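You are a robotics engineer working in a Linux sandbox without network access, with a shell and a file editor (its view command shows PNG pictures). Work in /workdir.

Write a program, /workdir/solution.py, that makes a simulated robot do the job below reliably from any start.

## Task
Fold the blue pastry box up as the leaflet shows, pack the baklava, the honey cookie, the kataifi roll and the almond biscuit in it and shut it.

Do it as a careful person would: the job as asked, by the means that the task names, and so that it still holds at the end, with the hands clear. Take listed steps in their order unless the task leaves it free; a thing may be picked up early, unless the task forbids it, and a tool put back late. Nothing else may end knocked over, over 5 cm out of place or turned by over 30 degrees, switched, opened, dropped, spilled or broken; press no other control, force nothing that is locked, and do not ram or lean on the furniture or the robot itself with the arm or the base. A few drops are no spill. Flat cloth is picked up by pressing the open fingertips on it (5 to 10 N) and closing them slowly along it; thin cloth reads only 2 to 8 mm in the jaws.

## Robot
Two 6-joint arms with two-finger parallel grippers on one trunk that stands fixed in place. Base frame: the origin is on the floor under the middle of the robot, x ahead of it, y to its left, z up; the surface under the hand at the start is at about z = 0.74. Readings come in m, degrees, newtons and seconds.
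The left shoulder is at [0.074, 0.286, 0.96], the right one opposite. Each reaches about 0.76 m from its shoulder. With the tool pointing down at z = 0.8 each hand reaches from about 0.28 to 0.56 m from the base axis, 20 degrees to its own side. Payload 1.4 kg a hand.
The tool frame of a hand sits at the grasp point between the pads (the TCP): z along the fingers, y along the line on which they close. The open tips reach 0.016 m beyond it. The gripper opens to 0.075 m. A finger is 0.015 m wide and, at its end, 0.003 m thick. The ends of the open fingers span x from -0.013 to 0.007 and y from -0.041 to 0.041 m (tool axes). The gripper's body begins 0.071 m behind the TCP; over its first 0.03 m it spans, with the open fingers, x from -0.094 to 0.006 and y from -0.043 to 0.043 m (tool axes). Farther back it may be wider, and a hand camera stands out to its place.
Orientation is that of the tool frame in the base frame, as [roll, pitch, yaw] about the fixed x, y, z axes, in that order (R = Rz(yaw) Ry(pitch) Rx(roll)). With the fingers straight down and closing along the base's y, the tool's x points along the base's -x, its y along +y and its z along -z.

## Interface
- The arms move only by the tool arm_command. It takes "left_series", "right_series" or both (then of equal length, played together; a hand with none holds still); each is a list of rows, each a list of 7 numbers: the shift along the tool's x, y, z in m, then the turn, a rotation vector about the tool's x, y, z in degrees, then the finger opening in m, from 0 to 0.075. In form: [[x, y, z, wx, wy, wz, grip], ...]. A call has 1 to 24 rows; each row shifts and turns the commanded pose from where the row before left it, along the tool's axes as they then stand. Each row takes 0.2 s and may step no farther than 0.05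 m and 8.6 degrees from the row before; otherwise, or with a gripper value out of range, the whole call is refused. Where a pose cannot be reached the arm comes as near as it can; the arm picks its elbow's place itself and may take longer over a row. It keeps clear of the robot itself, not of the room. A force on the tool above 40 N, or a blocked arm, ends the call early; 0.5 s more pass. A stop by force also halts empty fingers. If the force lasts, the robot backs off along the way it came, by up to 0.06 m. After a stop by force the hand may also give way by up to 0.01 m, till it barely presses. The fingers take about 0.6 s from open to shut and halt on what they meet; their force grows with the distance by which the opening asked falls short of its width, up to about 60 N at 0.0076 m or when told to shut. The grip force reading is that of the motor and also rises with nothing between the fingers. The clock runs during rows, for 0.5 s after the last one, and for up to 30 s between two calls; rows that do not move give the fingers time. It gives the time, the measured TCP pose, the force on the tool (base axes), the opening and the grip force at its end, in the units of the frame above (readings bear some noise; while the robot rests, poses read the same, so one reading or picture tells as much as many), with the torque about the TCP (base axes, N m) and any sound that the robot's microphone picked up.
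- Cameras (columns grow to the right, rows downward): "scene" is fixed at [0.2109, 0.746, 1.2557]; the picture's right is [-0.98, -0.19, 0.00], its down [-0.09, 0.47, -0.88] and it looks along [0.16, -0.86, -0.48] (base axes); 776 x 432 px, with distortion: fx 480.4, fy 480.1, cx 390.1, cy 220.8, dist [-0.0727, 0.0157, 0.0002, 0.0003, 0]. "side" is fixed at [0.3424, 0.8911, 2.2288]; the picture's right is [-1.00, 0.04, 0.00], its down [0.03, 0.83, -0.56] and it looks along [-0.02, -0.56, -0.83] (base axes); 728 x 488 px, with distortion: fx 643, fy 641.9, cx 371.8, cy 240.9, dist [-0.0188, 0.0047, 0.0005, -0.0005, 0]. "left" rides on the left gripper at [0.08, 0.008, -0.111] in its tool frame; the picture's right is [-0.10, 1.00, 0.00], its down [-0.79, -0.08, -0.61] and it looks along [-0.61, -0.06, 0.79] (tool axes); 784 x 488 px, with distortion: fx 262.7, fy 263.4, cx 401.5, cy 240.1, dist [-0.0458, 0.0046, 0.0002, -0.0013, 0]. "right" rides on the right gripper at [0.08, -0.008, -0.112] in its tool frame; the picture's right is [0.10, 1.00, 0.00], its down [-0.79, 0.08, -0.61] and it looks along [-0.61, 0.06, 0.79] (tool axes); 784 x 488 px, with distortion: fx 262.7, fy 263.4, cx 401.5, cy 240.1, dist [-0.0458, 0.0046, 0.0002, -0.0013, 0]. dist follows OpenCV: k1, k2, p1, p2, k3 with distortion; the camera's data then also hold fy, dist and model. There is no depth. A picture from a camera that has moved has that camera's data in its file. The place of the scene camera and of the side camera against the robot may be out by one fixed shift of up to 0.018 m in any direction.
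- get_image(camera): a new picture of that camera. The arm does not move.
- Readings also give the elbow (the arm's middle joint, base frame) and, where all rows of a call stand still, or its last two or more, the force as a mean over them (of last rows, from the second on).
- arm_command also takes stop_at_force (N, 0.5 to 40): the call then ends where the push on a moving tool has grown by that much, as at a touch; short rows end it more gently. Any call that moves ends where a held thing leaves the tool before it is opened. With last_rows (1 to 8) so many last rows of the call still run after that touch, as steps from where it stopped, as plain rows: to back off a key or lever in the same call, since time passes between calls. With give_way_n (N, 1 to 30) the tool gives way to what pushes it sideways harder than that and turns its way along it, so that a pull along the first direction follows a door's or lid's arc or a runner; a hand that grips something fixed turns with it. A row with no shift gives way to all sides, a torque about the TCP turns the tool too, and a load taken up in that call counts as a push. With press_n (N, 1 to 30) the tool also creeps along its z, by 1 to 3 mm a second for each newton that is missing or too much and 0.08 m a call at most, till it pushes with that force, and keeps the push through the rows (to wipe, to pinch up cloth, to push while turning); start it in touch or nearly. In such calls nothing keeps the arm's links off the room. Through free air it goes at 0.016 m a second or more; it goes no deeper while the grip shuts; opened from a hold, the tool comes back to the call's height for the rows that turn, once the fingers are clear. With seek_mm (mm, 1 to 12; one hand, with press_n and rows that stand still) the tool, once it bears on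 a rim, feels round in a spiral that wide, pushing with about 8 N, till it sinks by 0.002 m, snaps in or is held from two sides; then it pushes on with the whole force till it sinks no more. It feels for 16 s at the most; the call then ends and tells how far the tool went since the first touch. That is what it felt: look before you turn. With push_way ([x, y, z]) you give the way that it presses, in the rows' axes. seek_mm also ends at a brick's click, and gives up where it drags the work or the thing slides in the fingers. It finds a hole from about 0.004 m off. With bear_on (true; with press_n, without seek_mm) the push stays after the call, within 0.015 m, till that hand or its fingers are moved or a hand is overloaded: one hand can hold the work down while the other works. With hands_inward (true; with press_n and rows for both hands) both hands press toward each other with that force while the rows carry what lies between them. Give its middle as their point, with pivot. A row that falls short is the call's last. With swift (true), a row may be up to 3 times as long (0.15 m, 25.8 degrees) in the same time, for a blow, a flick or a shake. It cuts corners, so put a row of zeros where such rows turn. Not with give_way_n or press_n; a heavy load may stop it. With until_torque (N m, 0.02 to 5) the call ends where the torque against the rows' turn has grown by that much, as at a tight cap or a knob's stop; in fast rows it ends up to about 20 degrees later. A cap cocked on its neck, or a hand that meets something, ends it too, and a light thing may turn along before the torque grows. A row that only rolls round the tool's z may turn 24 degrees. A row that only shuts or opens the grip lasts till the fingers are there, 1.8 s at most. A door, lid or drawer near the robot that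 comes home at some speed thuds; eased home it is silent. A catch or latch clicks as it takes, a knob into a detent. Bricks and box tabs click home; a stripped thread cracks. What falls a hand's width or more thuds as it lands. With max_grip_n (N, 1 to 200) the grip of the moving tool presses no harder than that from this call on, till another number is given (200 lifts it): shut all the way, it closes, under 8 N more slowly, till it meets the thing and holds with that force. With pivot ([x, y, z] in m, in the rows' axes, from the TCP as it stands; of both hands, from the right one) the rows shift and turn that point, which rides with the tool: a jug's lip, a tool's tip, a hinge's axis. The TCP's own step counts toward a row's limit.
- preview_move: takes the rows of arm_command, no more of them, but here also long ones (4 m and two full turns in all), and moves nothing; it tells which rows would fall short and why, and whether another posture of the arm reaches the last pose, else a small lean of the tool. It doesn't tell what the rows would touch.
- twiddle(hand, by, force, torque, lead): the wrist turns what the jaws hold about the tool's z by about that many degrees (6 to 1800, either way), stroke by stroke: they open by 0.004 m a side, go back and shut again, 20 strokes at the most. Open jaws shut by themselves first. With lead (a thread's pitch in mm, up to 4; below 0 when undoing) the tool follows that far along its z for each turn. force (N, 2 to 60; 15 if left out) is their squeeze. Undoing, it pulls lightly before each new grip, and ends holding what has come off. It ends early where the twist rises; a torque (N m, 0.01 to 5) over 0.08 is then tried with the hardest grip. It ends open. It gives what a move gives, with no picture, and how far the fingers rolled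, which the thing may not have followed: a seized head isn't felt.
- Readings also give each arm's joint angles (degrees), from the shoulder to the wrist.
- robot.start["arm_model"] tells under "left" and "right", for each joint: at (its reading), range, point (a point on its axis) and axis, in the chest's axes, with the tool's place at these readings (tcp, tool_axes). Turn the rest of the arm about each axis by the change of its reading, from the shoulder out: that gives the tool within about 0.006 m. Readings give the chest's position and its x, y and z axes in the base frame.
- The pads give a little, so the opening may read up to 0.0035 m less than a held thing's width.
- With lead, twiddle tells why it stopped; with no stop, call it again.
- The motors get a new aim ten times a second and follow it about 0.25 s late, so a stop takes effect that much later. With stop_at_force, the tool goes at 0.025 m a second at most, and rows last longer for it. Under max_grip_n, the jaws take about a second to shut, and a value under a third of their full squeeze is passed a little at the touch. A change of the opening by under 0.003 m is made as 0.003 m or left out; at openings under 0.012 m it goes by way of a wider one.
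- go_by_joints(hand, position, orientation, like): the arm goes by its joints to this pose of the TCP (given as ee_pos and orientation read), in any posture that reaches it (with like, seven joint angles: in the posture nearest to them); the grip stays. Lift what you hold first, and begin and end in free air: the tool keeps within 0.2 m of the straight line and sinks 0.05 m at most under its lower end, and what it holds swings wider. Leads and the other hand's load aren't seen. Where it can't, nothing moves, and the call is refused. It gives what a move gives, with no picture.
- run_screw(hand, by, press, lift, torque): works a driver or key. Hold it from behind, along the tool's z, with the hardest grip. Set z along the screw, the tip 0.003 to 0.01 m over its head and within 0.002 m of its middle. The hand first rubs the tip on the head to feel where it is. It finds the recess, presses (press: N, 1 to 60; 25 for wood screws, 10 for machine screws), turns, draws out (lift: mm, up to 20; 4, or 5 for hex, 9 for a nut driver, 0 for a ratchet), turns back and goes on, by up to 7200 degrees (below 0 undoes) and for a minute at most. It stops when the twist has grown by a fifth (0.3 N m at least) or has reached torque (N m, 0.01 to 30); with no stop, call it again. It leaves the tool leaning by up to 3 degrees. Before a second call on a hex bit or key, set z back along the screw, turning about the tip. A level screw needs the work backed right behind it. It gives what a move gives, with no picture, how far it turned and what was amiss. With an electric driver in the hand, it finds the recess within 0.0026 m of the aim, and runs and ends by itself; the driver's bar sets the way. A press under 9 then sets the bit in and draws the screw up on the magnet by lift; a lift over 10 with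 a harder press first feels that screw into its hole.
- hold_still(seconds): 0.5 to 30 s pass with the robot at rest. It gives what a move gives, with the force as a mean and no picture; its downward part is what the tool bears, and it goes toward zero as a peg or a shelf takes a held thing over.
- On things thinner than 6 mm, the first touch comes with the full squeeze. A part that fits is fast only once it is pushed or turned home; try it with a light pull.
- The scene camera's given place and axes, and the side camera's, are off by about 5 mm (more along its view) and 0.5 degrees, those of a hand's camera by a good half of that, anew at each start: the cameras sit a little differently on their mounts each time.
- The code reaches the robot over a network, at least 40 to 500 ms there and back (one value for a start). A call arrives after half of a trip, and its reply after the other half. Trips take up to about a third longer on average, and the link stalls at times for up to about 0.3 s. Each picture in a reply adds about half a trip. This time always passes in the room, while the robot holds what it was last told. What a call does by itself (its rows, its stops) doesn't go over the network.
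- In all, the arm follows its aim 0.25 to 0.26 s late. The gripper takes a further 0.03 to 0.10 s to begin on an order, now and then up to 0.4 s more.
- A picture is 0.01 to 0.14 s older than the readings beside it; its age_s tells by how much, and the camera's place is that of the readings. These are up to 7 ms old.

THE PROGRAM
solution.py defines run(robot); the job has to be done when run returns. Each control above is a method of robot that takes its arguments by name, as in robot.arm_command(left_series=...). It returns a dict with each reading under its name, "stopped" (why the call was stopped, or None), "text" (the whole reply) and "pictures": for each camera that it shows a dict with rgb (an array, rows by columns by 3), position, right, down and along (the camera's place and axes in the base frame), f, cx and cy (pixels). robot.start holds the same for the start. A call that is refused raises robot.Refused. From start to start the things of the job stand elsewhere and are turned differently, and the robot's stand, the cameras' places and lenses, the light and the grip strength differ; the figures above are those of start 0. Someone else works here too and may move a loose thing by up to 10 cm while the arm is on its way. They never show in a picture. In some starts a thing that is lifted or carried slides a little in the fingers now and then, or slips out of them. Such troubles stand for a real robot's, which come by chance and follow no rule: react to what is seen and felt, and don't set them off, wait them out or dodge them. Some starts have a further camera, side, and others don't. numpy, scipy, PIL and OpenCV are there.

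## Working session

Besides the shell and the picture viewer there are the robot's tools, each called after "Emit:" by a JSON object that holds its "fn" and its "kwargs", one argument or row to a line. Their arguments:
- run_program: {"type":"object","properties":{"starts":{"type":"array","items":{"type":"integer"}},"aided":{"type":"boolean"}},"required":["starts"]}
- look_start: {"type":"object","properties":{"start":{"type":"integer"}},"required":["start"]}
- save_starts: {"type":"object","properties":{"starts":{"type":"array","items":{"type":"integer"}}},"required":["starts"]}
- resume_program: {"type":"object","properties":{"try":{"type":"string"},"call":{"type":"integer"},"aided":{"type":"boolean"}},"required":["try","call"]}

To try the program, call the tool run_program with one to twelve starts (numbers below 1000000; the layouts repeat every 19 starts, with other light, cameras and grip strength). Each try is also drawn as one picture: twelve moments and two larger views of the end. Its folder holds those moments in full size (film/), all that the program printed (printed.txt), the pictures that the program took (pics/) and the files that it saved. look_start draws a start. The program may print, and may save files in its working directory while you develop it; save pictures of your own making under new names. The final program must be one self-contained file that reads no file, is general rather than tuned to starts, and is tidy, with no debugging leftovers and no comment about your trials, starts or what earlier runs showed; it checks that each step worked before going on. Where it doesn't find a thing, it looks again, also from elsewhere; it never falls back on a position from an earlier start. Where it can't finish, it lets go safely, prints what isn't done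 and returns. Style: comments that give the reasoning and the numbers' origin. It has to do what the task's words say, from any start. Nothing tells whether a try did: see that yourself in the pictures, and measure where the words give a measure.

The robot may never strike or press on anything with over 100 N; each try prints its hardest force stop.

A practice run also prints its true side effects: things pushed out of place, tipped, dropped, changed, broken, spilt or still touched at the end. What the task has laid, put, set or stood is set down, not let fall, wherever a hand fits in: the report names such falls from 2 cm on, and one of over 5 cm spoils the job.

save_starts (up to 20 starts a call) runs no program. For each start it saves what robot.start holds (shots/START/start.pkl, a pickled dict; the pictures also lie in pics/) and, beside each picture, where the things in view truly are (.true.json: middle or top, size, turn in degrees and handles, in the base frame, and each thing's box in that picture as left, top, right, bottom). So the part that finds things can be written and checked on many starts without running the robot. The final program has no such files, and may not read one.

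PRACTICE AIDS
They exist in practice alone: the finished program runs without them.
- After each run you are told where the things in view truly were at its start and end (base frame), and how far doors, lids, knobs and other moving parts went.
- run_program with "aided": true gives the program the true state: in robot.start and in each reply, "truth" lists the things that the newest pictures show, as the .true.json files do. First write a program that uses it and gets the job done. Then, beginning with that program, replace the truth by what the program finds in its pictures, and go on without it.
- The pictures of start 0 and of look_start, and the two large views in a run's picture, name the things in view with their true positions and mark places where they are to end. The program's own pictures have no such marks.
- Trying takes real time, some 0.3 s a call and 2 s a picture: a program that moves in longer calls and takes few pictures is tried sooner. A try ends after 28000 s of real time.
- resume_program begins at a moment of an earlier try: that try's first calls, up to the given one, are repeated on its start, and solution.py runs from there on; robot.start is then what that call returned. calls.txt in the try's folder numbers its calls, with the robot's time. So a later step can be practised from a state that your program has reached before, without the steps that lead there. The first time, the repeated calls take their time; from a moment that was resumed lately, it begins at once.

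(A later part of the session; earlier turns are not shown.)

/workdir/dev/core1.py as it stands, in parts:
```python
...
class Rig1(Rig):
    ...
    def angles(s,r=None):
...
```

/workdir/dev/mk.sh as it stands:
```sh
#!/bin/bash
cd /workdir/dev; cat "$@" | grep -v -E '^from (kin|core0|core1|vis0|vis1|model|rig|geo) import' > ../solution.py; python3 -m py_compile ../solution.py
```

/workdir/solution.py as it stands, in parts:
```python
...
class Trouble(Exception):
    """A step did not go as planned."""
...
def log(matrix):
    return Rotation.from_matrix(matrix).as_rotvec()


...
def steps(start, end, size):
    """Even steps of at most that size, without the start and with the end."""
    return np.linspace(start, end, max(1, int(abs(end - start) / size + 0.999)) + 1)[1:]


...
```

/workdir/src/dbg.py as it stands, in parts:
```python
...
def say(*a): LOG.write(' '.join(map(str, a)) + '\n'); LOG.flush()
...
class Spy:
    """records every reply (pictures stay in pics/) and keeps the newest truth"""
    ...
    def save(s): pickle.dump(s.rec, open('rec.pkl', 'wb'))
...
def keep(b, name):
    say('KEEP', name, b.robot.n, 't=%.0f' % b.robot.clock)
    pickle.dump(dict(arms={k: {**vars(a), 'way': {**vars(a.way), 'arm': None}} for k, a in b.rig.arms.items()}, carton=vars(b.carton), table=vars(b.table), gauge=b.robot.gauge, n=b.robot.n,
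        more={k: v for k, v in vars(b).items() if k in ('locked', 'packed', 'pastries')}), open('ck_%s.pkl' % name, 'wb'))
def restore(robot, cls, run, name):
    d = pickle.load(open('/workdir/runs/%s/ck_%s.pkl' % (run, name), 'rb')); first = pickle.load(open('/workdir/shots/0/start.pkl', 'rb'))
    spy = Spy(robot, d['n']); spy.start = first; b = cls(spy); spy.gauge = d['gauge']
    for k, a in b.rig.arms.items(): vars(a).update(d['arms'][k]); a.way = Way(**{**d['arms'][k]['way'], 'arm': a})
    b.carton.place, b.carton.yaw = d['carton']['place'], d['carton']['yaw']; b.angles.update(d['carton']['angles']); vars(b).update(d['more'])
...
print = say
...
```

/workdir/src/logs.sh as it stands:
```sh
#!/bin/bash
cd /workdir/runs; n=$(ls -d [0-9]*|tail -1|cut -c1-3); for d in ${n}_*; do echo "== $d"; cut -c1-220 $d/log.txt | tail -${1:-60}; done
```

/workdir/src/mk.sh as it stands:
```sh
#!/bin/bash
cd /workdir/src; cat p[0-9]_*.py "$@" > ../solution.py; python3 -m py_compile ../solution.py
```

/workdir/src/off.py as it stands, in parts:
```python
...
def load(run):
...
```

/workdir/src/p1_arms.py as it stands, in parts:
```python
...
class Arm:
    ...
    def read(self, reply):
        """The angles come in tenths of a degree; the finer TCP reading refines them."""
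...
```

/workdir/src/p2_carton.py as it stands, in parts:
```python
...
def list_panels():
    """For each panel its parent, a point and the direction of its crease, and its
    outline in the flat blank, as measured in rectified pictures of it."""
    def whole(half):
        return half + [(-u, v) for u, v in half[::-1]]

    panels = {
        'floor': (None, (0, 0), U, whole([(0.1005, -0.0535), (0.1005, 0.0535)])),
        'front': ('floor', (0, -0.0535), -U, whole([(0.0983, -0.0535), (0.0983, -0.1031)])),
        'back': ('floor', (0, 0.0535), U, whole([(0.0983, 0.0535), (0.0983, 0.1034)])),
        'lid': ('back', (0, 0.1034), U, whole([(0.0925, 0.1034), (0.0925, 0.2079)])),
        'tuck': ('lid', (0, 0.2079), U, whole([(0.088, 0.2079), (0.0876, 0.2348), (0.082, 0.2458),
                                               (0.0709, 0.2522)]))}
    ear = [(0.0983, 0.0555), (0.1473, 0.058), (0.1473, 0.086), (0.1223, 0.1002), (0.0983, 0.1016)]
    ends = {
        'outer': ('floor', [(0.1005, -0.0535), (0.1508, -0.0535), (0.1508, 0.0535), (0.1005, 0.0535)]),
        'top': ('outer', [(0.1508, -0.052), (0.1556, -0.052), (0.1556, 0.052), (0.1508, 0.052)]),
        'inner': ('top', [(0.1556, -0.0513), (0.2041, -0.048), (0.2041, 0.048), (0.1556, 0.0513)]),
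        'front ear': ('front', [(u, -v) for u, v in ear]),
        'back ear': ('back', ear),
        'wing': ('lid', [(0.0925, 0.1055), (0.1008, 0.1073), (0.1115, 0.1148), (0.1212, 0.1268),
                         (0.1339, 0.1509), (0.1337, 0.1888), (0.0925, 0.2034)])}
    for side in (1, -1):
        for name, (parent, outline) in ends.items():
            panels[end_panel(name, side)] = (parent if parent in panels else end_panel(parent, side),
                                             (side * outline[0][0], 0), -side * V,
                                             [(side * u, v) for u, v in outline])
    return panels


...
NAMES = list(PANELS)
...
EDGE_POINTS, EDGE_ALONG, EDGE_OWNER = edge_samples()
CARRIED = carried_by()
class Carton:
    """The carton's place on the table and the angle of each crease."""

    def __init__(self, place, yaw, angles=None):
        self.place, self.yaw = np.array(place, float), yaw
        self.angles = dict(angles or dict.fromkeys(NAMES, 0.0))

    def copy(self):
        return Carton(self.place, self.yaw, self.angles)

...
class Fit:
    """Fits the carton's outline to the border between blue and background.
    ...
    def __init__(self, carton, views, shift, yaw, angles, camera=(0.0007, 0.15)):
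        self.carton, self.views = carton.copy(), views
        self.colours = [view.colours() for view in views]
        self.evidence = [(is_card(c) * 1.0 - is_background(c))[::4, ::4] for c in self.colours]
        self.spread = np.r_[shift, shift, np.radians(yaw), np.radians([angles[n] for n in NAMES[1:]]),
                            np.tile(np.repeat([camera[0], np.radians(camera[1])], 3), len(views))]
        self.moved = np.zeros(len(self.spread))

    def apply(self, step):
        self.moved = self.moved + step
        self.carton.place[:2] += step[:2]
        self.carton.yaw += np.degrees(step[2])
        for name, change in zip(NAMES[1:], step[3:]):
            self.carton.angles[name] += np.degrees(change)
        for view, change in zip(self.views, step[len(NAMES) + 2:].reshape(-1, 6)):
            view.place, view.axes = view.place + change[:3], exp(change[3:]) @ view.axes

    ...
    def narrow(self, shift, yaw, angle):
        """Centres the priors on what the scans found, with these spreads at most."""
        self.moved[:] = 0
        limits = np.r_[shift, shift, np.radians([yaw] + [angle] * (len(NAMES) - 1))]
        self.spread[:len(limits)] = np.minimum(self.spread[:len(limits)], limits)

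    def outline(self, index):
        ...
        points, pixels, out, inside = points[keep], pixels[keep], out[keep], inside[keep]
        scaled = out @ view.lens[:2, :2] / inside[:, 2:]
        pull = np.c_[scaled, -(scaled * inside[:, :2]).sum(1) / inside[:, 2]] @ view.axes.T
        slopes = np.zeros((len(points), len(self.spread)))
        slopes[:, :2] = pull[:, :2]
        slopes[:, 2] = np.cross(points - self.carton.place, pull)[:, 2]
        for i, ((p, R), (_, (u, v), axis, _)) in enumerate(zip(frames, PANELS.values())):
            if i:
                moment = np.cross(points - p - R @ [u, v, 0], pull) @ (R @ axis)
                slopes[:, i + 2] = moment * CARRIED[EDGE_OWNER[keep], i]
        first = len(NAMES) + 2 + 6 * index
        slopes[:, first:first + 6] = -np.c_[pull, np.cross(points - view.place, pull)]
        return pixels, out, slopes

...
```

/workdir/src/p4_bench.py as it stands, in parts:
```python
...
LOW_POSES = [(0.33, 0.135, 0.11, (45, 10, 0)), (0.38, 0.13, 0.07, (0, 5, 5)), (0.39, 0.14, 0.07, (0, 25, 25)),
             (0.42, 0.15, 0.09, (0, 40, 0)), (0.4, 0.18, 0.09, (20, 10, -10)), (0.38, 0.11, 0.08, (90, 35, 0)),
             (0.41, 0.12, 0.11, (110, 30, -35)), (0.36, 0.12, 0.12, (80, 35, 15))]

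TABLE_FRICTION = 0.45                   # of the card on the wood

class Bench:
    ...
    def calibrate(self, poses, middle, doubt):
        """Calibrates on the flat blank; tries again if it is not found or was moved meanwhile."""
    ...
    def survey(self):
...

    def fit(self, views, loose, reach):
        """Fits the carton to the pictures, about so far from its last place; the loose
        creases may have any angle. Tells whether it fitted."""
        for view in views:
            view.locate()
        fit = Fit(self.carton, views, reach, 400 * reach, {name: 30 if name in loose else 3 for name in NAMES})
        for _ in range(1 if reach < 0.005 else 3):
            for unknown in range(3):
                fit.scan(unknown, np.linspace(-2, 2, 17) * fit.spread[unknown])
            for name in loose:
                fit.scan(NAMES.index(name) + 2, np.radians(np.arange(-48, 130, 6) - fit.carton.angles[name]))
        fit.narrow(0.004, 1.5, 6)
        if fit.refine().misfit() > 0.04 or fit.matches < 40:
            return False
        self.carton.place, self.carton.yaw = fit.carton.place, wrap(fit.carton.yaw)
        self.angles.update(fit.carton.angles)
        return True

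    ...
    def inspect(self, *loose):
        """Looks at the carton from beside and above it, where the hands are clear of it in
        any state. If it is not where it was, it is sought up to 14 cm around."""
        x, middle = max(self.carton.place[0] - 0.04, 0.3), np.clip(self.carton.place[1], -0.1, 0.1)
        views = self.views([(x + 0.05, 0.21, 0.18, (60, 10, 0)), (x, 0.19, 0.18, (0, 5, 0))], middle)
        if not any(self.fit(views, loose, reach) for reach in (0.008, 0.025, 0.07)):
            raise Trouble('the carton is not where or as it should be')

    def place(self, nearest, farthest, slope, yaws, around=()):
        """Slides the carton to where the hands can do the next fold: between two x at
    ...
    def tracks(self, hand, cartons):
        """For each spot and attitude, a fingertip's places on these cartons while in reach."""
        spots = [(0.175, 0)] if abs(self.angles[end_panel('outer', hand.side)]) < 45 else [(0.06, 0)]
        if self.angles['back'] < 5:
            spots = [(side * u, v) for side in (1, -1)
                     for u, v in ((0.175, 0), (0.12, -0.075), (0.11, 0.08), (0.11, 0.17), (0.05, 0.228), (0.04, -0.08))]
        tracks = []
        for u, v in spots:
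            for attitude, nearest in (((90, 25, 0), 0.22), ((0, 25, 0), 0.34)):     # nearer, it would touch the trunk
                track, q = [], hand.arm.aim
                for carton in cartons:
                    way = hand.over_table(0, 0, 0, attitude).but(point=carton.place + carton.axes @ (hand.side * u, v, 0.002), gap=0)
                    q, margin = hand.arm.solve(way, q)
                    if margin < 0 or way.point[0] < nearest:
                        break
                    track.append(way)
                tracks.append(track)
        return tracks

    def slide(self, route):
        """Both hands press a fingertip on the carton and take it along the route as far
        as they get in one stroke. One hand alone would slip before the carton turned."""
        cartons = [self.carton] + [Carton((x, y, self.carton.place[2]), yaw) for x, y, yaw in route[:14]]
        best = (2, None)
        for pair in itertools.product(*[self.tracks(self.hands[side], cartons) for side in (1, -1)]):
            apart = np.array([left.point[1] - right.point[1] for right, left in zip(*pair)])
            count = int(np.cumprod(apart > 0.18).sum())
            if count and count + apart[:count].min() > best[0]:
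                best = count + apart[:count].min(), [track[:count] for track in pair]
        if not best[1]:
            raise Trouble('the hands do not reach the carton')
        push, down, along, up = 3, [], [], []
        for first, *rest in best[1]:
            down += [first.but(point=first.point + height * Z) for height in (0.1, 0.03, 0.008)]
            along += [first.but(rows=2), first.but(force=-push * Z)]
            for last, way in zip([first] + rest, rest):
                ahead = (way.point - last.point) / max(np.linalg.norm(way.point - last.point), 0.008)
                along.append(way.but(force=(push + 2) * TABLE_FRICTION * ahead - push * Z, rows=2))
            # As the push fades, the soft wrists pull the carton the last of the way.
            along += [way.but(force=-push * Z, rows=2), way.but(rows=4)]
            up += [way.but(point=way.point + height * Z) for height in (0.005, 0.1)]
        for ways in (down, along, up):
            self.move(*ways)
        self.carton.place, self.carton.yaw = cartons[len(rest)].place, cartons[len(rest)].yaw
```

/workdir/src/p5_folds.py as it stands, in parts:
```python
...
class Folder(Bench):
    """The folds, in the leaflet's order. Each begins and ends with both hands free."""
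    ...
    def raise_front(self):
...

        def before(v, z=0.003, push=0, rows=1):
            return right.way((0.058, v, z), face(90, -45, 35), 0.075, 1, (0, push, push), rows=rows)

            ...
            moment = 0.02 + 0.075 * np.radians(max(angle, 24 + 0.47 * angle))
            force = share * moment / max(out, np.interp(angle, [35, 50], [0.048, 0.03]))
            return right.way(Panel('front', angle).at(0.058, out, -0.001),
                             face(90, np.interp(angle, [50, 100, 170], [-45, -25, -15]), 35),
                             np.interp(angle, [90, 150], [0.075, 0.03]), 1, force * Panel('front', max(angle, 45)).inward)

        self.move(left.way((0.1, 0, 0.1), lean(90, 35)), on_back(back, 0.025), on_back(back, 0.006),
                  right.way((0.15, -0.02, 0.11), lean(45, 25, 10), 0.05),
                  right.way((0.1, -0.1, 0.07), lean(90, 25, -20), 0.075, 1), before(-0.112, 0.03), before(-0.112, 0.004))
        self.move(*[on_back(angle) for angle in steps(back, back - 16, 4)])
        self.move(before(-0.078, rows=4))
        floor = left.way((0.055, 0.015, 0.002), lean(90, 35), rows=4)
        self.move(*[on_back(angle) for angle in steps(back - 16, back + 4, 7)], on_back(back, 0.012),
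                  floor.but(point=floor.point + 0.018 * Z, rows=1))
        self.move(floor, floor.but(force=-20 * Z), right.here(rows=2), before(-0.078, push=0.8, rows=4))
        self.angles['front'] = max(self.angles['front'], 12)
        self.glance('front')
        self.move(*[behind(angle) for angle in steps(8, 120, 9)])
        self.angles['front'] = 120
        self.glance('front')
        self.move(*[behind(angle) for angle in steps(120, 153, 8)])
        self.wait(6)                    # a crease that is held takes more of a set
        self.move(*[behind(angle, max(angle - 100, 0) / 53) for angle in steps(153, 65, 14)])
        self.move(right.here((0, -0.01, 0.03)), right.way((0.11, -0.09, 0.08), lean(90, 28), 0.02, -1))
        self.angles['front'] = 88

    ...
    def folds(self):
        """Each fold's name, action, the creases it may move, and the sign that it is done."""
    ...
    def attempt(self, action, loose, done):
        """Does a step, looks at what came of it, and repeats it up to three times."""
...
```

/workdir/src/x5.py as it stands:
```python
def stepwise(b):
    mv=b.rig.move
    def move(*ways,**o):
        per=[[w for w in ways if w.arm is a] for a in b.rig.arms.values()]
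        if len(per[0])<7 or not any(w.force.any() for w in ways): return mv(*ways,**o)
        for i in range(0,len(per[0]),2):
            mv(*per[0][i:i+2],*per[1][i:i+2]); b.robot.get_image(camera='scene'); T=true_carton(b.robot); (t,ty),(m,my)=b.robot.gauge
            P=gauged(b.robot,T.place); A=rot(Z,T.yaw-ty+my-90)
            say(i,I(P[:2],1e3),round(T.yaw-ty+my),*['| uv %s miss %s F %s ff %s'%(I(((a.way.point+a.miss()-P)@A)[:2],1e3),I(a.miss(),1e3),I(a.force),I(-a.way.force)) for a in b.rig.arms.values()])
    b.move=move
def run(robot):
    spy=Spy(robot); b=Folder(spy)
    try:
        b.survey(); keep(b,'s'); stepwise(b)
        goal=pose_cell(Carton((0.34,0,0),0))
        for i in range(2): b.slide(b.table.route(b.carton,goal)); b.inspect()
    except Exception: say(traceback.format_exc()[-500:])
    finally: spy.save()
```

```bash
cd /workdir/src; python3 - <<'E'
s=open('p4_bench.py').read()
s=s.replace("push, down, along, up = 3, [], [], []","push, down, along, up = SLIDE_PUSH, [], [], []").replace("(push + 2) * TABLE_FRICTION","push * TABLE_FRICTION")
s=s.replace("TABLE_FRICTION = 0.45                   # of the card on the wood","TABLE_FRICTION = 0.5                    # of the card on the wood\nSLIDE_PUSH = 9")
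open('p4_bench.py','w').write(s)
s=open('x5.py').read()
s=s.replace("spy=Spy(robot); b=Folder(spy)","b=restore(robot,Folder,'082_start6','s'); spy=b.robot").replace("b.survey(); keep(b,'s'); stepwise(b)","stepwise(b)")
open('x5.py','w').write(s)
E
./mk.sh dbg.py x5.py
```

```text
(no output)
```

Emit:
{"fn": "resume_program", "kwargs": {
  "try": "082_start6",
  "call": 15,
  "aided": true
}}

```text
start 6: the program ran to its end; ended at 72 s after 53 calls; force stops 0; side effects: none; picture: runs/083_start6/film.png
truly, at the start (base frame, m): blue pastry box middle [0.348, 0.141, 0.741], turned 113.0 degrees; baklava middle [0.407, 0.396, 0.759], turned 42.0 degrees; blue pastry box inside top [0.344, 0.14, 0.742], turned 113.0 degrees; honey cookie middle [0.36, 0.456, 0.759], turned 35.0 degrees; kataifi roll middle [0.497, -0.289, 0.759], turned 119.0 degrees; almond biscuit middle [0.434, -0.332, 0.759], turned 126.0 degrees; blue pastry box right front ear middle [0.371, 0.283, 0.741], turned to -0.0 degrees (shut 90.0, open 0.0); blue pastry box right outer wall middle [0.298, 0.257, 0.741], turned to 0.0 degrees (shut 90.0, open 0.0); blue pastry box right wall top middle [0.288, 0.282, 0.741], turned to 0.0 degrees (shut 90.0, open 0.0); blue pastry box right inner wall middle [0.277, 0.307, 0.741], turned to 0.0 degrees (shut 90.0, open 0.0); blue pastry box front wall middle [0.42, 0.172, 0.741], turned to 0.0 degrees (shut 90.0, open 0.0); blue pastry box right back ear middle [0.229, 0.222, 0.741], turned to 0.0 degrees (shut 90.0, open 0.0); blue pastry box back wall middle [0.276, 0.11, 0.741], turned to -0.0 degrees (shut 90.0, open 0.0); oblong sweet dish middle [0.383, 0.426, 0.745], turned 38.0 degrees; blue pastry box right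 lid wing middle [0.159, 0.181, 0.741], turned to 0.0 degrees (shut 90.0, open 0.0); blue pastry box lid middle [0.205, 0.08, 0.741], turned to -0.0 degrees (shut 90.0, open 0.0)
truly, at the end (base frame, m): blue pastry box middle [0.345, 0.013, 0.741], turned -133.0 degrees; baklava middle [0.407, 0.396, 0.759], turned 42.0 degrees; blue pastry box inside top [0.348, 0.011, 0.742], turned -133.0 degrees; honey cookie middle [0.36, 0.456, 0.759], turned 35.0 degrees; kataifi roll middle [0.497, -0.289, 0.759], turned 119.0 degrees; almond biscuit middle [0.434, -0.332, 0.759], turned 126.0 degrees; blue pastry box right back ear middle [0.319, -0.128, 0.741], turned to 0.2 degrees (shut 90.0, open 0.0); blue pastry box right lid wing middle [0.386, -0.175, 0.741], turned to 0.2 degrees (shut 90.0, open 0.0); blue pastry box left front ear middle [0.371, 0.155, 0.741], turned to -0.0 degrees (shut 90.0, open 0.0); blue pastry box right inner wall middle [0.223, -0.119, 0.741], turned to 0.0 degrees (shut 90.0, open 0.0); blue pastry box right wall top middle [0.241, -0.099, 0.741], turned to 0.1 degrees (shut 90.0, open 0.0); blue pastry box right outer wall middle [0.26, -0.079, 0.741], turned to -0.0 degrees (shut 90.0, open 0.0); blue pastry box front wall middle [0.288, 0.066, 0.741], turned to -0.0 degrees (shut 90.0, open 0.0); blue pastry box left outer wall middle [0.431, 0.106, 0.741], turned to 0.0 degrees (shut 90.0, open 0.0); blue pastry box left wall top middle [0.449, 0.126, 0.741], turned to -0.0 degrees (shut 90.0, open 0.0); blue pastry box left inner wall middle [0.467, 0.146, 0.741], turned to 0.0 degrees (shut 90.0, open 0.0)
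truly, parts that move: blue pastry box right front ear turns from 90 (shut) to 0 (open) degrees: -0 at the start, -0 to 0.1 on the way, 0.1 at the end; blue pastry box right outer wall turns from 90 (shut) to 0 (open) degrees: 0 at the start, 0 to 0 on the way, -0 at the end; blue pastry box right wall top turns from 90 (shut) to 0 (open) degrees: 0 at the start, 0 to 0.1 on the way, 0.1 at the end; blue pastry box right inner wall turns from 90 (shut) to 0 (open) degrees: 0 at the start, 0 to 0 on the way, 0 at the end; blue pastry box front wall turns from 90 (shut) to 0 (open) degrees: 0 at the start, 0 to 0.1 on the way, -0 at the end; blue pastry box right back ear turns from 90 (shut) to 0 (open) degrees: 0 at the start, 0 to 0.2 on the way, 0.2 at the end; blue pastry box back wall turns from 90 (shut) to 0 (open) degrees: -0 at the start, -0.2 to 0.1 on the way, -0 at the end; blue pastry box right lid wing turns from 90 (shut) to 0 (open) degrees: 0 at the start, 0 to 0.2 on the way, 0.2 at the end
```

```bash
cd /workdir/src; ./logs.sh
```

```text
== 083_start6
0 [343, 141] -156 | uv [-112, 174] miss [-3, -4, 0] F [0, -2, 14] ff [0, 0, 9] | uv [42, -78] miss [-2, 1, -3] F [2, 0, 12] ff [0, 0, 9]
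2 [345, 126] -148 | uv [-123, 168] miss [-4, -1, 0] F [-5, 3, 12] ff [-3, 3, 9] | uv [40, -72] miss [-8, 0, -2] F [5, 1, 6] ff [3, 3, 9]
4 [340, 108] -138 | uv [-128, 166] miss [-7, 0, 0] F [-5, 3, 12] ff [-3, 3, 9] | uv [41, -70] miss [-14, 0, -2] F [4, 2, 8] ff [3, 3, 9]
6 [337, 89] -128 | uv [-130, 166] miss [-7, 1, 0] F [-6, 2, 11] ff [-4, 2, 9] | uv [41, -68] miss [-16, -1, -2] F [4, 3, 8] ff [3, 3, 9]
8 [335, 70] -119 | uv [-134, 165] miss [-5, 1, -1] F [-6, 2, 10] ff [-4, 2, 9] | uv [41, -68] miss [-16, -1, -2] F [4, 1, 8] ff [3, 4, 9]
10 [336, 49] -109 | uv [-137, 165] miss [0, 1, -1] F [-6, 1, 9] ff [-4, 1, 9] | uv [42, -67] miss [-14, -1, -1] F [4, 2, 8] ff [3, 4, 9]
12 [327, 24] -105 | uv [-145, 147] miss [-17, 3, -3] F [-9, 1, 11] ff [-4, 1, 9] | uv [43, -67] miss [-13, -3, -1] F [2, 4, 8] ff [2, 4, 9]
14 [320, 24] -105 | uv [-149, 142] miss [-47, -13, -4] F [-10, -6, 16] ff [-3, -4, 9] | uv [46, -70] miss [-10, 7, -2] F [4, -4, 10] ff [3, -3, 9]
16 [320, 24] -105 | uv [-149, 143] miss [-47, -13, -3] F [-4, -3, 6] ff [0, 0, 0] | uv [41, -69] miss [-4, 4, 0] F [-1, 1, 1] ff [0, 0, 0]
 slid 31 to [350, 20] -85.0 goal [340, 0, 0]
 look4 42 m651/6 at [321, 25] -104.9 err [-1, 1] -0.1  
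0 [320, 24] -105 | uv [-48, 229] miss [-2, -2, 0] F [1, 0, 14] ff [0, 0, 9] | uv [-117, -77] miss [-3, 2, -5] F [-2, 2, 10] ff [0, 0, 9]
2 [337, 5] -98 | uv [-53, 230] miss [-11, 1, 0] F [-7, 2, 10] ff [-4, 1, 9] | uv [-117, -81] miss [-1, 5, -4] F [-4, 1, 9] ff [-3, -1, 9]
4 [349, 21] -87 | uv [-61, 226] miss [2, 1, -1] F [-7, -3, 10] ff [-4, -3, 9] | uv [-113, -90] miss [-5, 11, -5] F [4, -5, 7] ff [1, -4, 9]
6 [349, 19] -76 | uv [-63, 227] miss [7, 0, -1] F [-6, -1, 7] ff [-4, -2, 9] | uv [-111, -92] miss [-11, 10, -4] F [4, -3, 8] ff [3, -3, 9]
8 [351, 18] -68 | uv [-66, 225] miss [5, -1, -2] F [-6, -4, 8] ff [-3, -4, 9] | uv [-111, -94] miss [-8, 7, -4] F [5, -4, 8] ff [2, -4, 9]
10 [351, 18] -60 | uv [-71, 225] miss [4, -2, -3] F [-4, -5, 8] ff [-2, -4, 9] | uv [-110, -96] miss [-7, 6, -3] F [4, -3, 10] ff [3, -4, 9]
12 [350, 20] -50 | uv [-74, 225] miss [4, 0, -4] F [-6, -4, 8] ff [-3, -4, 9] | uv [-106, -97] miss [-12, 4, -3] F [6, -1, 8] ff [4, -1, 9]
14 [341, 14] -43 | uv [-76, 223] miss [2, -1, -5] F [-3, -6, 8] ff [1, -4, 9] | uv [-104, -98] miss [-8, 5, -2] F [6, 2, 9] ff [4, 2, 9]
16 [341, 14] -42 | uv [-72, 223] miss [-1, -3, -3] F [-8, -3, 1] ff [0, 0, 0] | uv [-107, -95] miss [-4, 6, 0] F [-2, 1, 1] ff [0, 0, 0]
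 slid 21 to [340, 10] -35.0 goal [340, 0, 0]
 look4 68 m822/9 at [342, 14] -42.4 err [0, 1] 0.1  
```

```bash
cd /workdir/src; python3 - <<'E'
import pickle
rec=[r for r in pickle.load(open('/workdir/runs/080_start4/rec.pkl','rb')) if r[0]!='fit']
print([l for l in rec[25][1]['text'].split('\n') if 'reach' in l])
s=open('p2_carton.py').read()
s=s.replace("""'floor': (None, (0, 0), U, whole""","""'floor': (None, (0, 0.0535), -U, whole""")
s=s.replace("np.radians([angles[n] for n in NAMES[1:]])","np.radians([angles[n] for n in NAMES])")
s=s.replace("zip(NAMES[1:], step[3:])","zip(NAMES, step[3:])").replace("step[len(NAMES) + 2:]","step[len(NAMES) + 3:]")
s=s.replace("[angle] * (len(NAMES) - 1)","[angle] * len(NAMES)")
s=s.replace("""            if i:
                moment = np.cross(points - p - R @ [u, v, 0], pull) @ (R @ axis)
                slopes[:, i + 2] = moment * CARRIED[EDGE_OWNER[keep], i]
        first = len(NAMES) + 2 + 6 * index""","""            moment = np.cross(points - p - R @ [u, v, 0], pull) @ (R @ axis)
            slopes[:, i + 3] = moment * CARRIED[EDGE_OWNER[keep], i]
        first = len(NAMES) + 3 + 6 * index""")
s=s.replace('''    """The carton's place on the table and the angle of each crease."""''','''    """The carton's place on the table and the angle of each crease. The floor's
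    angle is how far the whole has tipped back over its rear edge."""''')
open('p2_carton.py','w').write(s)
s=open('p4_bench.py').read()
s=s.replace("""        fit = Fit(self.carton, views, reach, 400 * reach, {name: 30 if name in loose else 3 for name in NAMES})
""","""        spreads = {**dict.fromkeys(NAMES, 3), 'floor': 0.01, **dict.fromkeys(loose, 30)}
        fit = Fit(self.carton, views, reach, 400 * reach, spreads)
""")
s=s.replace("NAMES.index(name) + 2,","NAMES.index(name) + 3,")
s=s.replace("""        self.angles.update(fit.carton.angles)
        return True""","""        self.angles.update(fit.carton.angles, floor=0)      # each step begins by pressing it flat
        return True""")
s=s.replace("""        if not any(self.fit(views, loose, reach) for reach in (0.008, 0.025, 0.07)):
            raise Trouble('the carton is not where or as it should be')
""","""        for reach in (0.008, 0.025, 0.07):
            self.angles['floor'] = 0
            if self.fit(views, loose, reach):
                return
            if 20 < self.angles['back'] < 60:       # the lid's weight can then tip it onto the back wall
                self.angles['floor'] = self.angles['back']
                if self.fit(views, ('floor', *loose), reach):
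                    return
        self.angles['floor'] = 0
        raise Trouble('the carton is not where or as it should be')
""")
s=s.replace("[(0.175, 0)] if","[(0.17, 0)] if").replace("((0.175, 0), (0.12, -0.075), (0.11, 0.08), (0.11, 0.17), (0.05, 0.228), (0.04, -0.08))","((0.17, 0), (0.115, -0.072), (0.11, 0.075), (0.09, 0.165), (0.04, 0.215), (0.04, -0.07))")
s=s.replace("route[:14]","route[:13]")
s=s.replace("\nSLIDE_PUSH = 9","").replace("= SLIDE_PUSH, [], [], []","= 9, [], [], []")
open('p4_bench.py','w').write(s)
s=open('p5_folds.py').read()
s=s.replace("def before(v, z=0.003, push=0, rows=1):","def before(v, z=0.009, push=0, rows=1):     # pushed along the table, the tip would jam")
s=s.replace("before(-0.112, 0.03), before(-0.112, 0.004))","before(-0.112, 0.03), before(-0.112))")
s=s.replace("before(-0.078, push=0.8, rows=4))","before(-0.078, 0.006, 0.8, 4))")
s=s.replace("steps(8, 120, 9)","steps(12, 120, 9)")
open('p5_folds.py','w').write(s)
E
cat > x3.py <<'E'
def go(b,first=0,last=99):
    for i,(name,action,loose,done) in enumerate(b.folds()):
        if first<=i<=last: keep(b,str(i)); say('#',name); b.attempt(action,loose,done)
    keep(b,str(min(last,i)+1))
def start(robot):
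    b=Folder(Spy(robot)); return b
def run(robot):
    b=restore(robot,Folder,*FROM) if FROM else start(robot)
    try:
        if not FROM:
            b.survey(); b.place(0.30,0.41,0.004,(-5,20))
            b.calibrate(LOW_POSES,b.carton.place[1],(0.006,1.2))
        go(b,int(FROM[1]) if FROM else 0,LAST_STEP)
    except Exception: say(traceback.format_exc()[-500:])
    finally: b.robot.save()
E
cat > go.sh <<'E'
#!/bin/bash
# go.sh [run ck [last]]  builds solution.py for a whole or resumed run
cd /workdir/src
if [ -n "$2" ]; then echo "FROM=('$1','$2'); LAST_STEP=${3:-99}" > xf.py; grep "KEEP $2 " ../runs/$1/log.txt; else echo "FROM=None; LAST_STEP=${1:-99}" > xf.py; fi
./mk.sh dbg.py x3.py xf.py
E
chmod +x go.sh; ./go.sh
```

```text
["right hand out of reach, approached as far as the arm can: row 6 (row 6: the arm would meet the robot's body; short by 0.009 m and 4.0 degrees)"]
```

Emit:
{"fn": "run_program", "kwargs": {
  "starts": [18,6,4],
  "aided": true
}}

```text
start 18: the program ran to its end; ended at 445 s after 276 calls; force stops 1, the hardest at 40 N; side effects: none; picture: runs/084_start18/film.png
truly, at the start (base frame, m): blue pastry box middle [0.408, -0.043, 0.741], turned -97.0 degrees; baklava middle [0.404, 0.317, 0.759], turned -5.0 degrees; blue pastry box inside top [0.412, -0.043, 0.742], turned -97.0 degrees; honey cookie middle [0.416, 0.392, 0.759], turned -12.0 degrees; kataifi roll middle [0.54, -0.393, 0.759], turned -2.0 degrees; almond biscuit middle [0.536, -0.318, 0.759], turned 5.0 degrees; blue pastry box right front ear middle [0.316, -0.153, 0.741], turned to -0.0 degrees (shut 90.0, open 0.0); blue pastry box right outer wall middle [0.392, -0.168, 0.741], turned to 0.0 degrees (shut 90.0, open 0.0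); blue pastry box front wall middle [0.331, -0.033, 0.741], turned to 0.0 degrees (shut 90.0, open 0.0); blue pastry box right wall top middle [0.388, -0.195, 0.741], turned to 0.0 degrees (shut 90.0, open 0.0); blue pastry box left front ear middle [0.348, 0.088, 0.741], turned to -0.0 degrees (shut 90.0, open 0.0); blue pastry box right inner wall middle [0.385, -0.221, 0.741], turned to 0.0 degrees (shut 90.0, open 0.0); blue pastry box right back ear middle [0.469, -0.173, 0.741], turned to 0.0 degrees (shut 90.0, open 0.0); blue pastry box left outer wall middle [0.424, 0.082, 0.741], turned to 0.0 degrees (shut 90.0, open 0.0); blue pastry box left wall top middle [0.428, 0.109, 0.741], turned to 0.0 degrees (shut 90.0, open 0.0); blue pastry box back wall middle [0.486, -0.053, 0.741], turned to -0.0 degrees (shut 90.0, open 0.0)
truly, at the end (base frame, m): blue pastry box middle [0.385, 0.008, 0.741], turned -93.0 degrees; baklava middle [0.404, 0.317, 0.759], turned -5.0 degrees; blue pastry box inside top [0.389, 0.008, 0.742], turned -93.0 degrees; honey cookie middle [0.416, 0.392, 0.759], turned -12.0 degrees; kataifi roll middle [0.54, -0.393, 0.759], turned -2.0 degrees; almond biscuit middle [0.536, -0.318, 0.759], turned 5.0 degrees; blue pastry box right front ear middle [0.317, -0.089, 0.772], turned to 86.9 degrees (shut 90.0, open 0.0); blue pastry box right inner wall middle [0.377, -0.172, 0.741], turned to 0.2 degrees (shut 90.0, open 0.0); blue pastry box left front ear middle [0.316, 0.133, 0.752], turned to -0.5 degrees (shut 90.0, open 0.0); blue pastry box right wall top middle [0.378, -0.145, 0.741], turned to -0.2 degrees (shut 90.0, open 0.0); blue pastry box left inner wall middle [0.393, 0.188, 0.741], turned to 0.2 degrees (shut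 90.0, open 0.0); blue pastry box left wall top middle [0.392, 0.161, 0.741], turned to -0.3 degrees (shut 90.0, open 0.0); blue pastry box right outer wall middle [0.379, -0.118, 0.741], turned to 0.1 degrees (shut 90.0, open 0.0); blue pastry box right back ear middle [0.441, -0.089, 0.773], turned to 99.1 degrees (shut 90.0, open 0.0); blue pastry box left outer wall middle [0.39, 0.134, 0.741], turned to 0.2 degrees (shut 90.0, open 0.0); blue pastry box left back ear middle [0.449, 0.099, 0.773], turned to 100.5 degrees (shut 90.0, open 0.0)
truly, parts that move: blue pastry box right front ear turns from 90 (shut) to 0 (open) degrees: -0 at the start, -1.1 to 151.3 on the way, 86.9 at the end; blue pastry box right outer wall turns from 90 (shut) to 0 (open) degrees: 0 at the start, -0.1 to 0.6 on the way, 0.1 at the end; blue pastry box front wall turns from 90 (shut) to 0 (open) degrees: 0 at the start, 0 to 133.9 on the way, 27.2 at the end; blue pastry box right wall top turns from 90 (shut) to 0 (open) degrees: 0 at the start, -0.4 to 1 on the way, -0.2 at the end; blue pastry box left front ear turns from 90 (shut) to 0 (open) degrees: -0 at the start, -2.6 to 0.2 on the way, -0.5 at the end; blue pastry box right inner wall turns from 90 (shut) to 0 (open) degrees: 0 at the start, 0 to 0.5 on the way, 0.2 at the end; blue pastry box right back ear turns from 90 (shut) to 0 (open) degrees: 0 at the start, 0 to 172 on the way, 99.1 at the end; blue pastry box left outer wall turns from 90 (shut) to 0 (open) degrees: 0 at the start, 0 to 0.6 on the way, 0.2 at the end

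start 6: the program ran to its end; ended at 548 s after 323 calls; force stops 0; side effects: none; picture: runs/084_start6/film.png
truly, at the start (base frame, m): blue pastry box middle [0.348, 0.141, 0.741], turned 113.0 degrees; baklava middle [0.407, 0.396, 0.759], turned 42.0 degrees; blue pastry box inside top [0.344, 0.14, 0.742], turned 113.0 degrees; honey cookie middle [0.36, 0.456, 0.759], turned 35.0 degrees; kataifi roll middle [0.497, -0.289, 0.759], turned 119.0 degrees; almond biscuit middle [0.434, -0.332, 0.759], turned 126.0 degrees; blue pastry box right front ear middle [0.371, 0.283, 0.741], turned to -0.0 degrees (shut 90.0, open 0.0); blue pastry box right outer wall middle [0.298, 0.257, 0.741], turned to 0.0 degrees (shut 90.0, open 0.0); blue pastry box right wall top middle [0.288, 0.282, 0.741], turned to 0.0 degrees (shut 90.0, open 0.0); blue pastry box right inner wall middle [0.277, 0.307, 0.741], turned to 0.0 degrees (shut 90.0, open 0.0); blue pastry box front wall middle [0.42, 0.172, 0.741], turned to 0.0 degrees (shut 90.0, open 0.0); blue pastry box right back ear middle [0.229, 0.222, 0.741], turned to 0.0 degrees (shut 90.0, open 0.0); blue pastry box back wall middle [0.276, 0.11, 0.741], turned to -0.0 degrees (shut 90.0, open 0.0); oblong sweet dish middle [0.383, 0.426, 0.745], turned 38.0 degrees; blue pastry box right lid wing middle [0.159, 0.181, 0.741], turned to 0.0 degrees (shut 90.0, open 0.0); blue pastry box lid middle [0.205, 0.08, 0.741], turned to -0.0 degrees (shut 90.0, open 0.0)
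truly, at the end (base frame, m): blue pastry box middle [0.399, -0.002, 0.741], turned -88.0 degrees; baklava middle [0.407, 0.396, 0.759], turned 42.0 degrees; blue pastry box inside top [0.403, -0.001, 0.742], turned -88.0 degrees; honey cookie middle [0.36, 0.456, 0.759], turned 35.0 degrees; kataifi roll middle [0.497, -0.289, 0.759], turned 119.0 degrees; almond biscuit middle [0.434, -0.332, 0.759], turned 126.0 degrees; blue pastry box left lid wing middle [0.463, 0.091, 0.847], turned to 98.5 degrees (shut 90.0, open 0.0); blue pastry box right lid wing middle [0.47, -0.089, 0.847], turned to 98.8 degrees (shut 90.0, open 0.0); blue pastry box right wall top middle [0.403, -0.1, 0.791], turned to 90.1 degrees (shut 90.0, open 0.0); blue pastry box left wall top middle [0.395, 0.097, 0.791], turned to 90.0 degrees (shut 90.0, open 0.0); blue pastry box right outer wall middle [0.403, -0.103, 0.766], turned to 89.4 degrees (shut 90.0, open 0.0); blue pastry box left outer wall middle [0.395, 0.099, 0.766], turned to 89.5 degrees (shut 90.0, open 0.0); blue pastry box left front ear middle [0.365, 0.096, 0.765], turned to 89.5 degrees (shut 90.0, open 0.0); blue pastry box right inner wall middle [0.403, -0.097, 0.766], turned to 89.1 degrees (shut 90.0, open 0.0); blue pastry box left inner wall middle [0.395, 0.094, 0.766], turned to 89.6 degrees (shut 90.0, open 0.0); blue pastry box left back ear middle [0.426, 0.098, 0.765], turned to 89.5 degrees (shut 90.0, open 0.0)
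truly, parts that move: blue pastry box right front ear turns from 90 (shut) to 0 (open) degrees: -0 at the start, -18.6 to 172 on the way, 89.5 at the end; blue pastry box right outer wall turns from 90 (shut) to 0 (open) degrees: 0 at the start, 0 to 90.5 on the way, 89.4 at the end; blue pastry box right wall top turns from 90 (shut) to 0 (open) degrees: 0 at the start, -0.4 to 101.6 on the way, 90.1 at the end; blue pastry box right inner wall turns from 90 (shut) to 0 (open) degrees: 0 at the start, 0 to 104.1 on the way, 89.1 at the end; blue pastry box front wall turns from 90 (shut) to 0 (open) degrees: 0 at the start, 0 to 145.9 on the way, 89.6 at the end; blue pastry box right back ear turns from 90 (shut) to 0 (open) degrees: 0 at the start, 0 to 172 on the way, 89.5 at the end; blue pastry box back wall turns from 90 (shut) to 0 (open) degrees: -0 at the start, -0.2 to 90.4 on the way, 89.2 at the end; blue pastry box right lid wing turns from 90 (shut) to 0 (open) degrees: 0 at the start, -0.4 to 172 on the way, 98.8 at the end

start 4: the program ran to its end; ended at 179 s after 145 calls; force stops 0; side effects: none; picture: runs/084_start4/film.png
truly, at the start (base frame, m): blue pastry box middle [0.271, 0.035, 0.741], turned -62.0 degrees; baklava middle [0.423, 0.322, 0.759], turned 22.0 degrees; blue pastry box inside top [0.274, 0.037, 0.742], turned -62.0 degrees; honey cookie middle [0.4, 0.395, 0.759], turned 15.0 degrees; kataifi roll middle [0.283, -0.375, 0.759], turned -153.0 degrees; almond biscuit middle [0.323, -0.439, 0.759], turned -146.0 degrees; blue pastry box left lid wing middle [0.358, 0.207, 0.741], turned to 0.0 degrees (shut 90.0, open 0.0); blue pastry box left back ear middle [0.281, 0.179, 0.741], turned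 to 0.0 degrees (shut 90.0, open 0.0); blue pastry box lid middle [0.408, 0.109, 0.741], turned to -0.0 degrees (shut 90.0, open 0.0); blue pastry box back wall middle [0.34, 0.072, 0.741], turned to -0.0 degrees (shut 90.0, open 0.0); blue pastry box tuck flap middle [0.474, 0.143, 0.741], turned to -0.0 degrees (shut 90.0, open 0.0); blue pastry box left outer wall middle [0.211, 0.146, 0.741], turned to 0.0 degrees (shut 90.0, open 0.0); blue pastry box left wall top middle [0.199, 0.171, 0.741], turned to 0.0 degrees (shut 90.0, open 0.0); blue pastry box right front ear middle [0.26, -0.108, 0.741], turned to -0.0 degrees (shut 90.0, open 0.0); blue pastry box left inner wall middle [0.186, 0.194, 0.741], turned to 0.0 degrees (shut 90.0, open 0.0); oblong sweet dish middle [0.411, 0.358, 0.745], turned 18.0 degrees
truly, at the end (base frame, m): blue pastry box middle [0.26, -0.002, 0.741], turned -68.0 degrees; baklava middle [0.423, 0.322, 0.759], turned 22.0 degrees; blue pastry box inside top [0.264, 0.0, 0.742], turned -68.0 degrees; honey cookie middle [0.4, 0.395, 0.759], turned 15.0 degrees; kataifi roll middle [0.283, -0.375, 0.759], turned -153.0 degrees; almond biscuit middle [0.323, -0.439, 0.759], turned -146.0 degrees; blue pastry box left lid wing middle [0.344, 0.15, 0.808], turned to 0.7 degrees (shut 90.0, open 0.0); blue pastry box tuck flap middle [0.436, 0.067, 0.855], turned to 0.3 degrees (shut 90.0, open 0.0); blue pastry box right inner wall middle [0.327, -0.169, 0.741], turned to 0.2 degrees (shut 90.0, open 0.0); blue pastry box right wall top middle [0.317, -0.144, 0.741], turned to -0.1 degrees (shut 90.0, open 0.0); blue pastry box lid middle [0.383, 0.047, 0.807], turned to -0.3 degrees (shut 90.0, open 0.0); blue pastry box left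 back ear middle [0.282, 0.138, 0.756], turned to 0.3 degrees (shut 90.0, open 0.0); blue pastry box right back ear middle [0.362, -0.088, 0.766], turned to 34.3 degrees (shut 90.0, open 0.0); blue pastry box right outer wall middle [0.307, -0.119, 0.741], turned to 0.1 degrees (shut 90.0, open 0.0); blue pastry box right front ear middle [0.233, -0.143, 0.741], turned to -0.0 degrees (shut 90.0, open 0.0); blue pastry box right lid wing middle [0.425, -0.056, 0.808], turned to -0.4 degrees (shut 90.0, open 0.0)
truly, parts that move: blue pastry box left lid wing turns from 90 (shut) to 0 (open) degrees: 0 at the start, 0 to 0.8 on the way, 0.7 at the end; blue pastry box left back ear turns from 90 (shut) to 0 (open) degrees: 0 at the start, 0 to 0.3 on the way, 0.3 at the end; blue pastry box lid turns from 90 (shut) to 0 (open) degrees: -0 at the start, -0.3 to 0.1 on the way, -0.3 at the end; blue pastry box back wall turns from 90 (shut) to 0 (open) degrees: -0 at the start, -0.1 to 84.2 on the way, 40.2 at the end; blue pastry box tuck flap turns from 90 (shut) to 0 (open) degrees: -0 at the start, -0 to 0.3 on the way, 0.3 at the end; blue pastry box left outer wall turns from 90 (shut) to 0 (open) degrees: 0 at the start, 0 to 0.2 on the way, 0.2 at the end; blue pastry box left wall top turns from 90 (shut) to 0 (open) degrees: 0 at the start, 0 to 0 on the way, 0 at the end; blue pastry box right front ear turns from 90 (shut) to 0 (open) degrees: -0 at the start, -0 to -0 on the way, -0 at the end
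```

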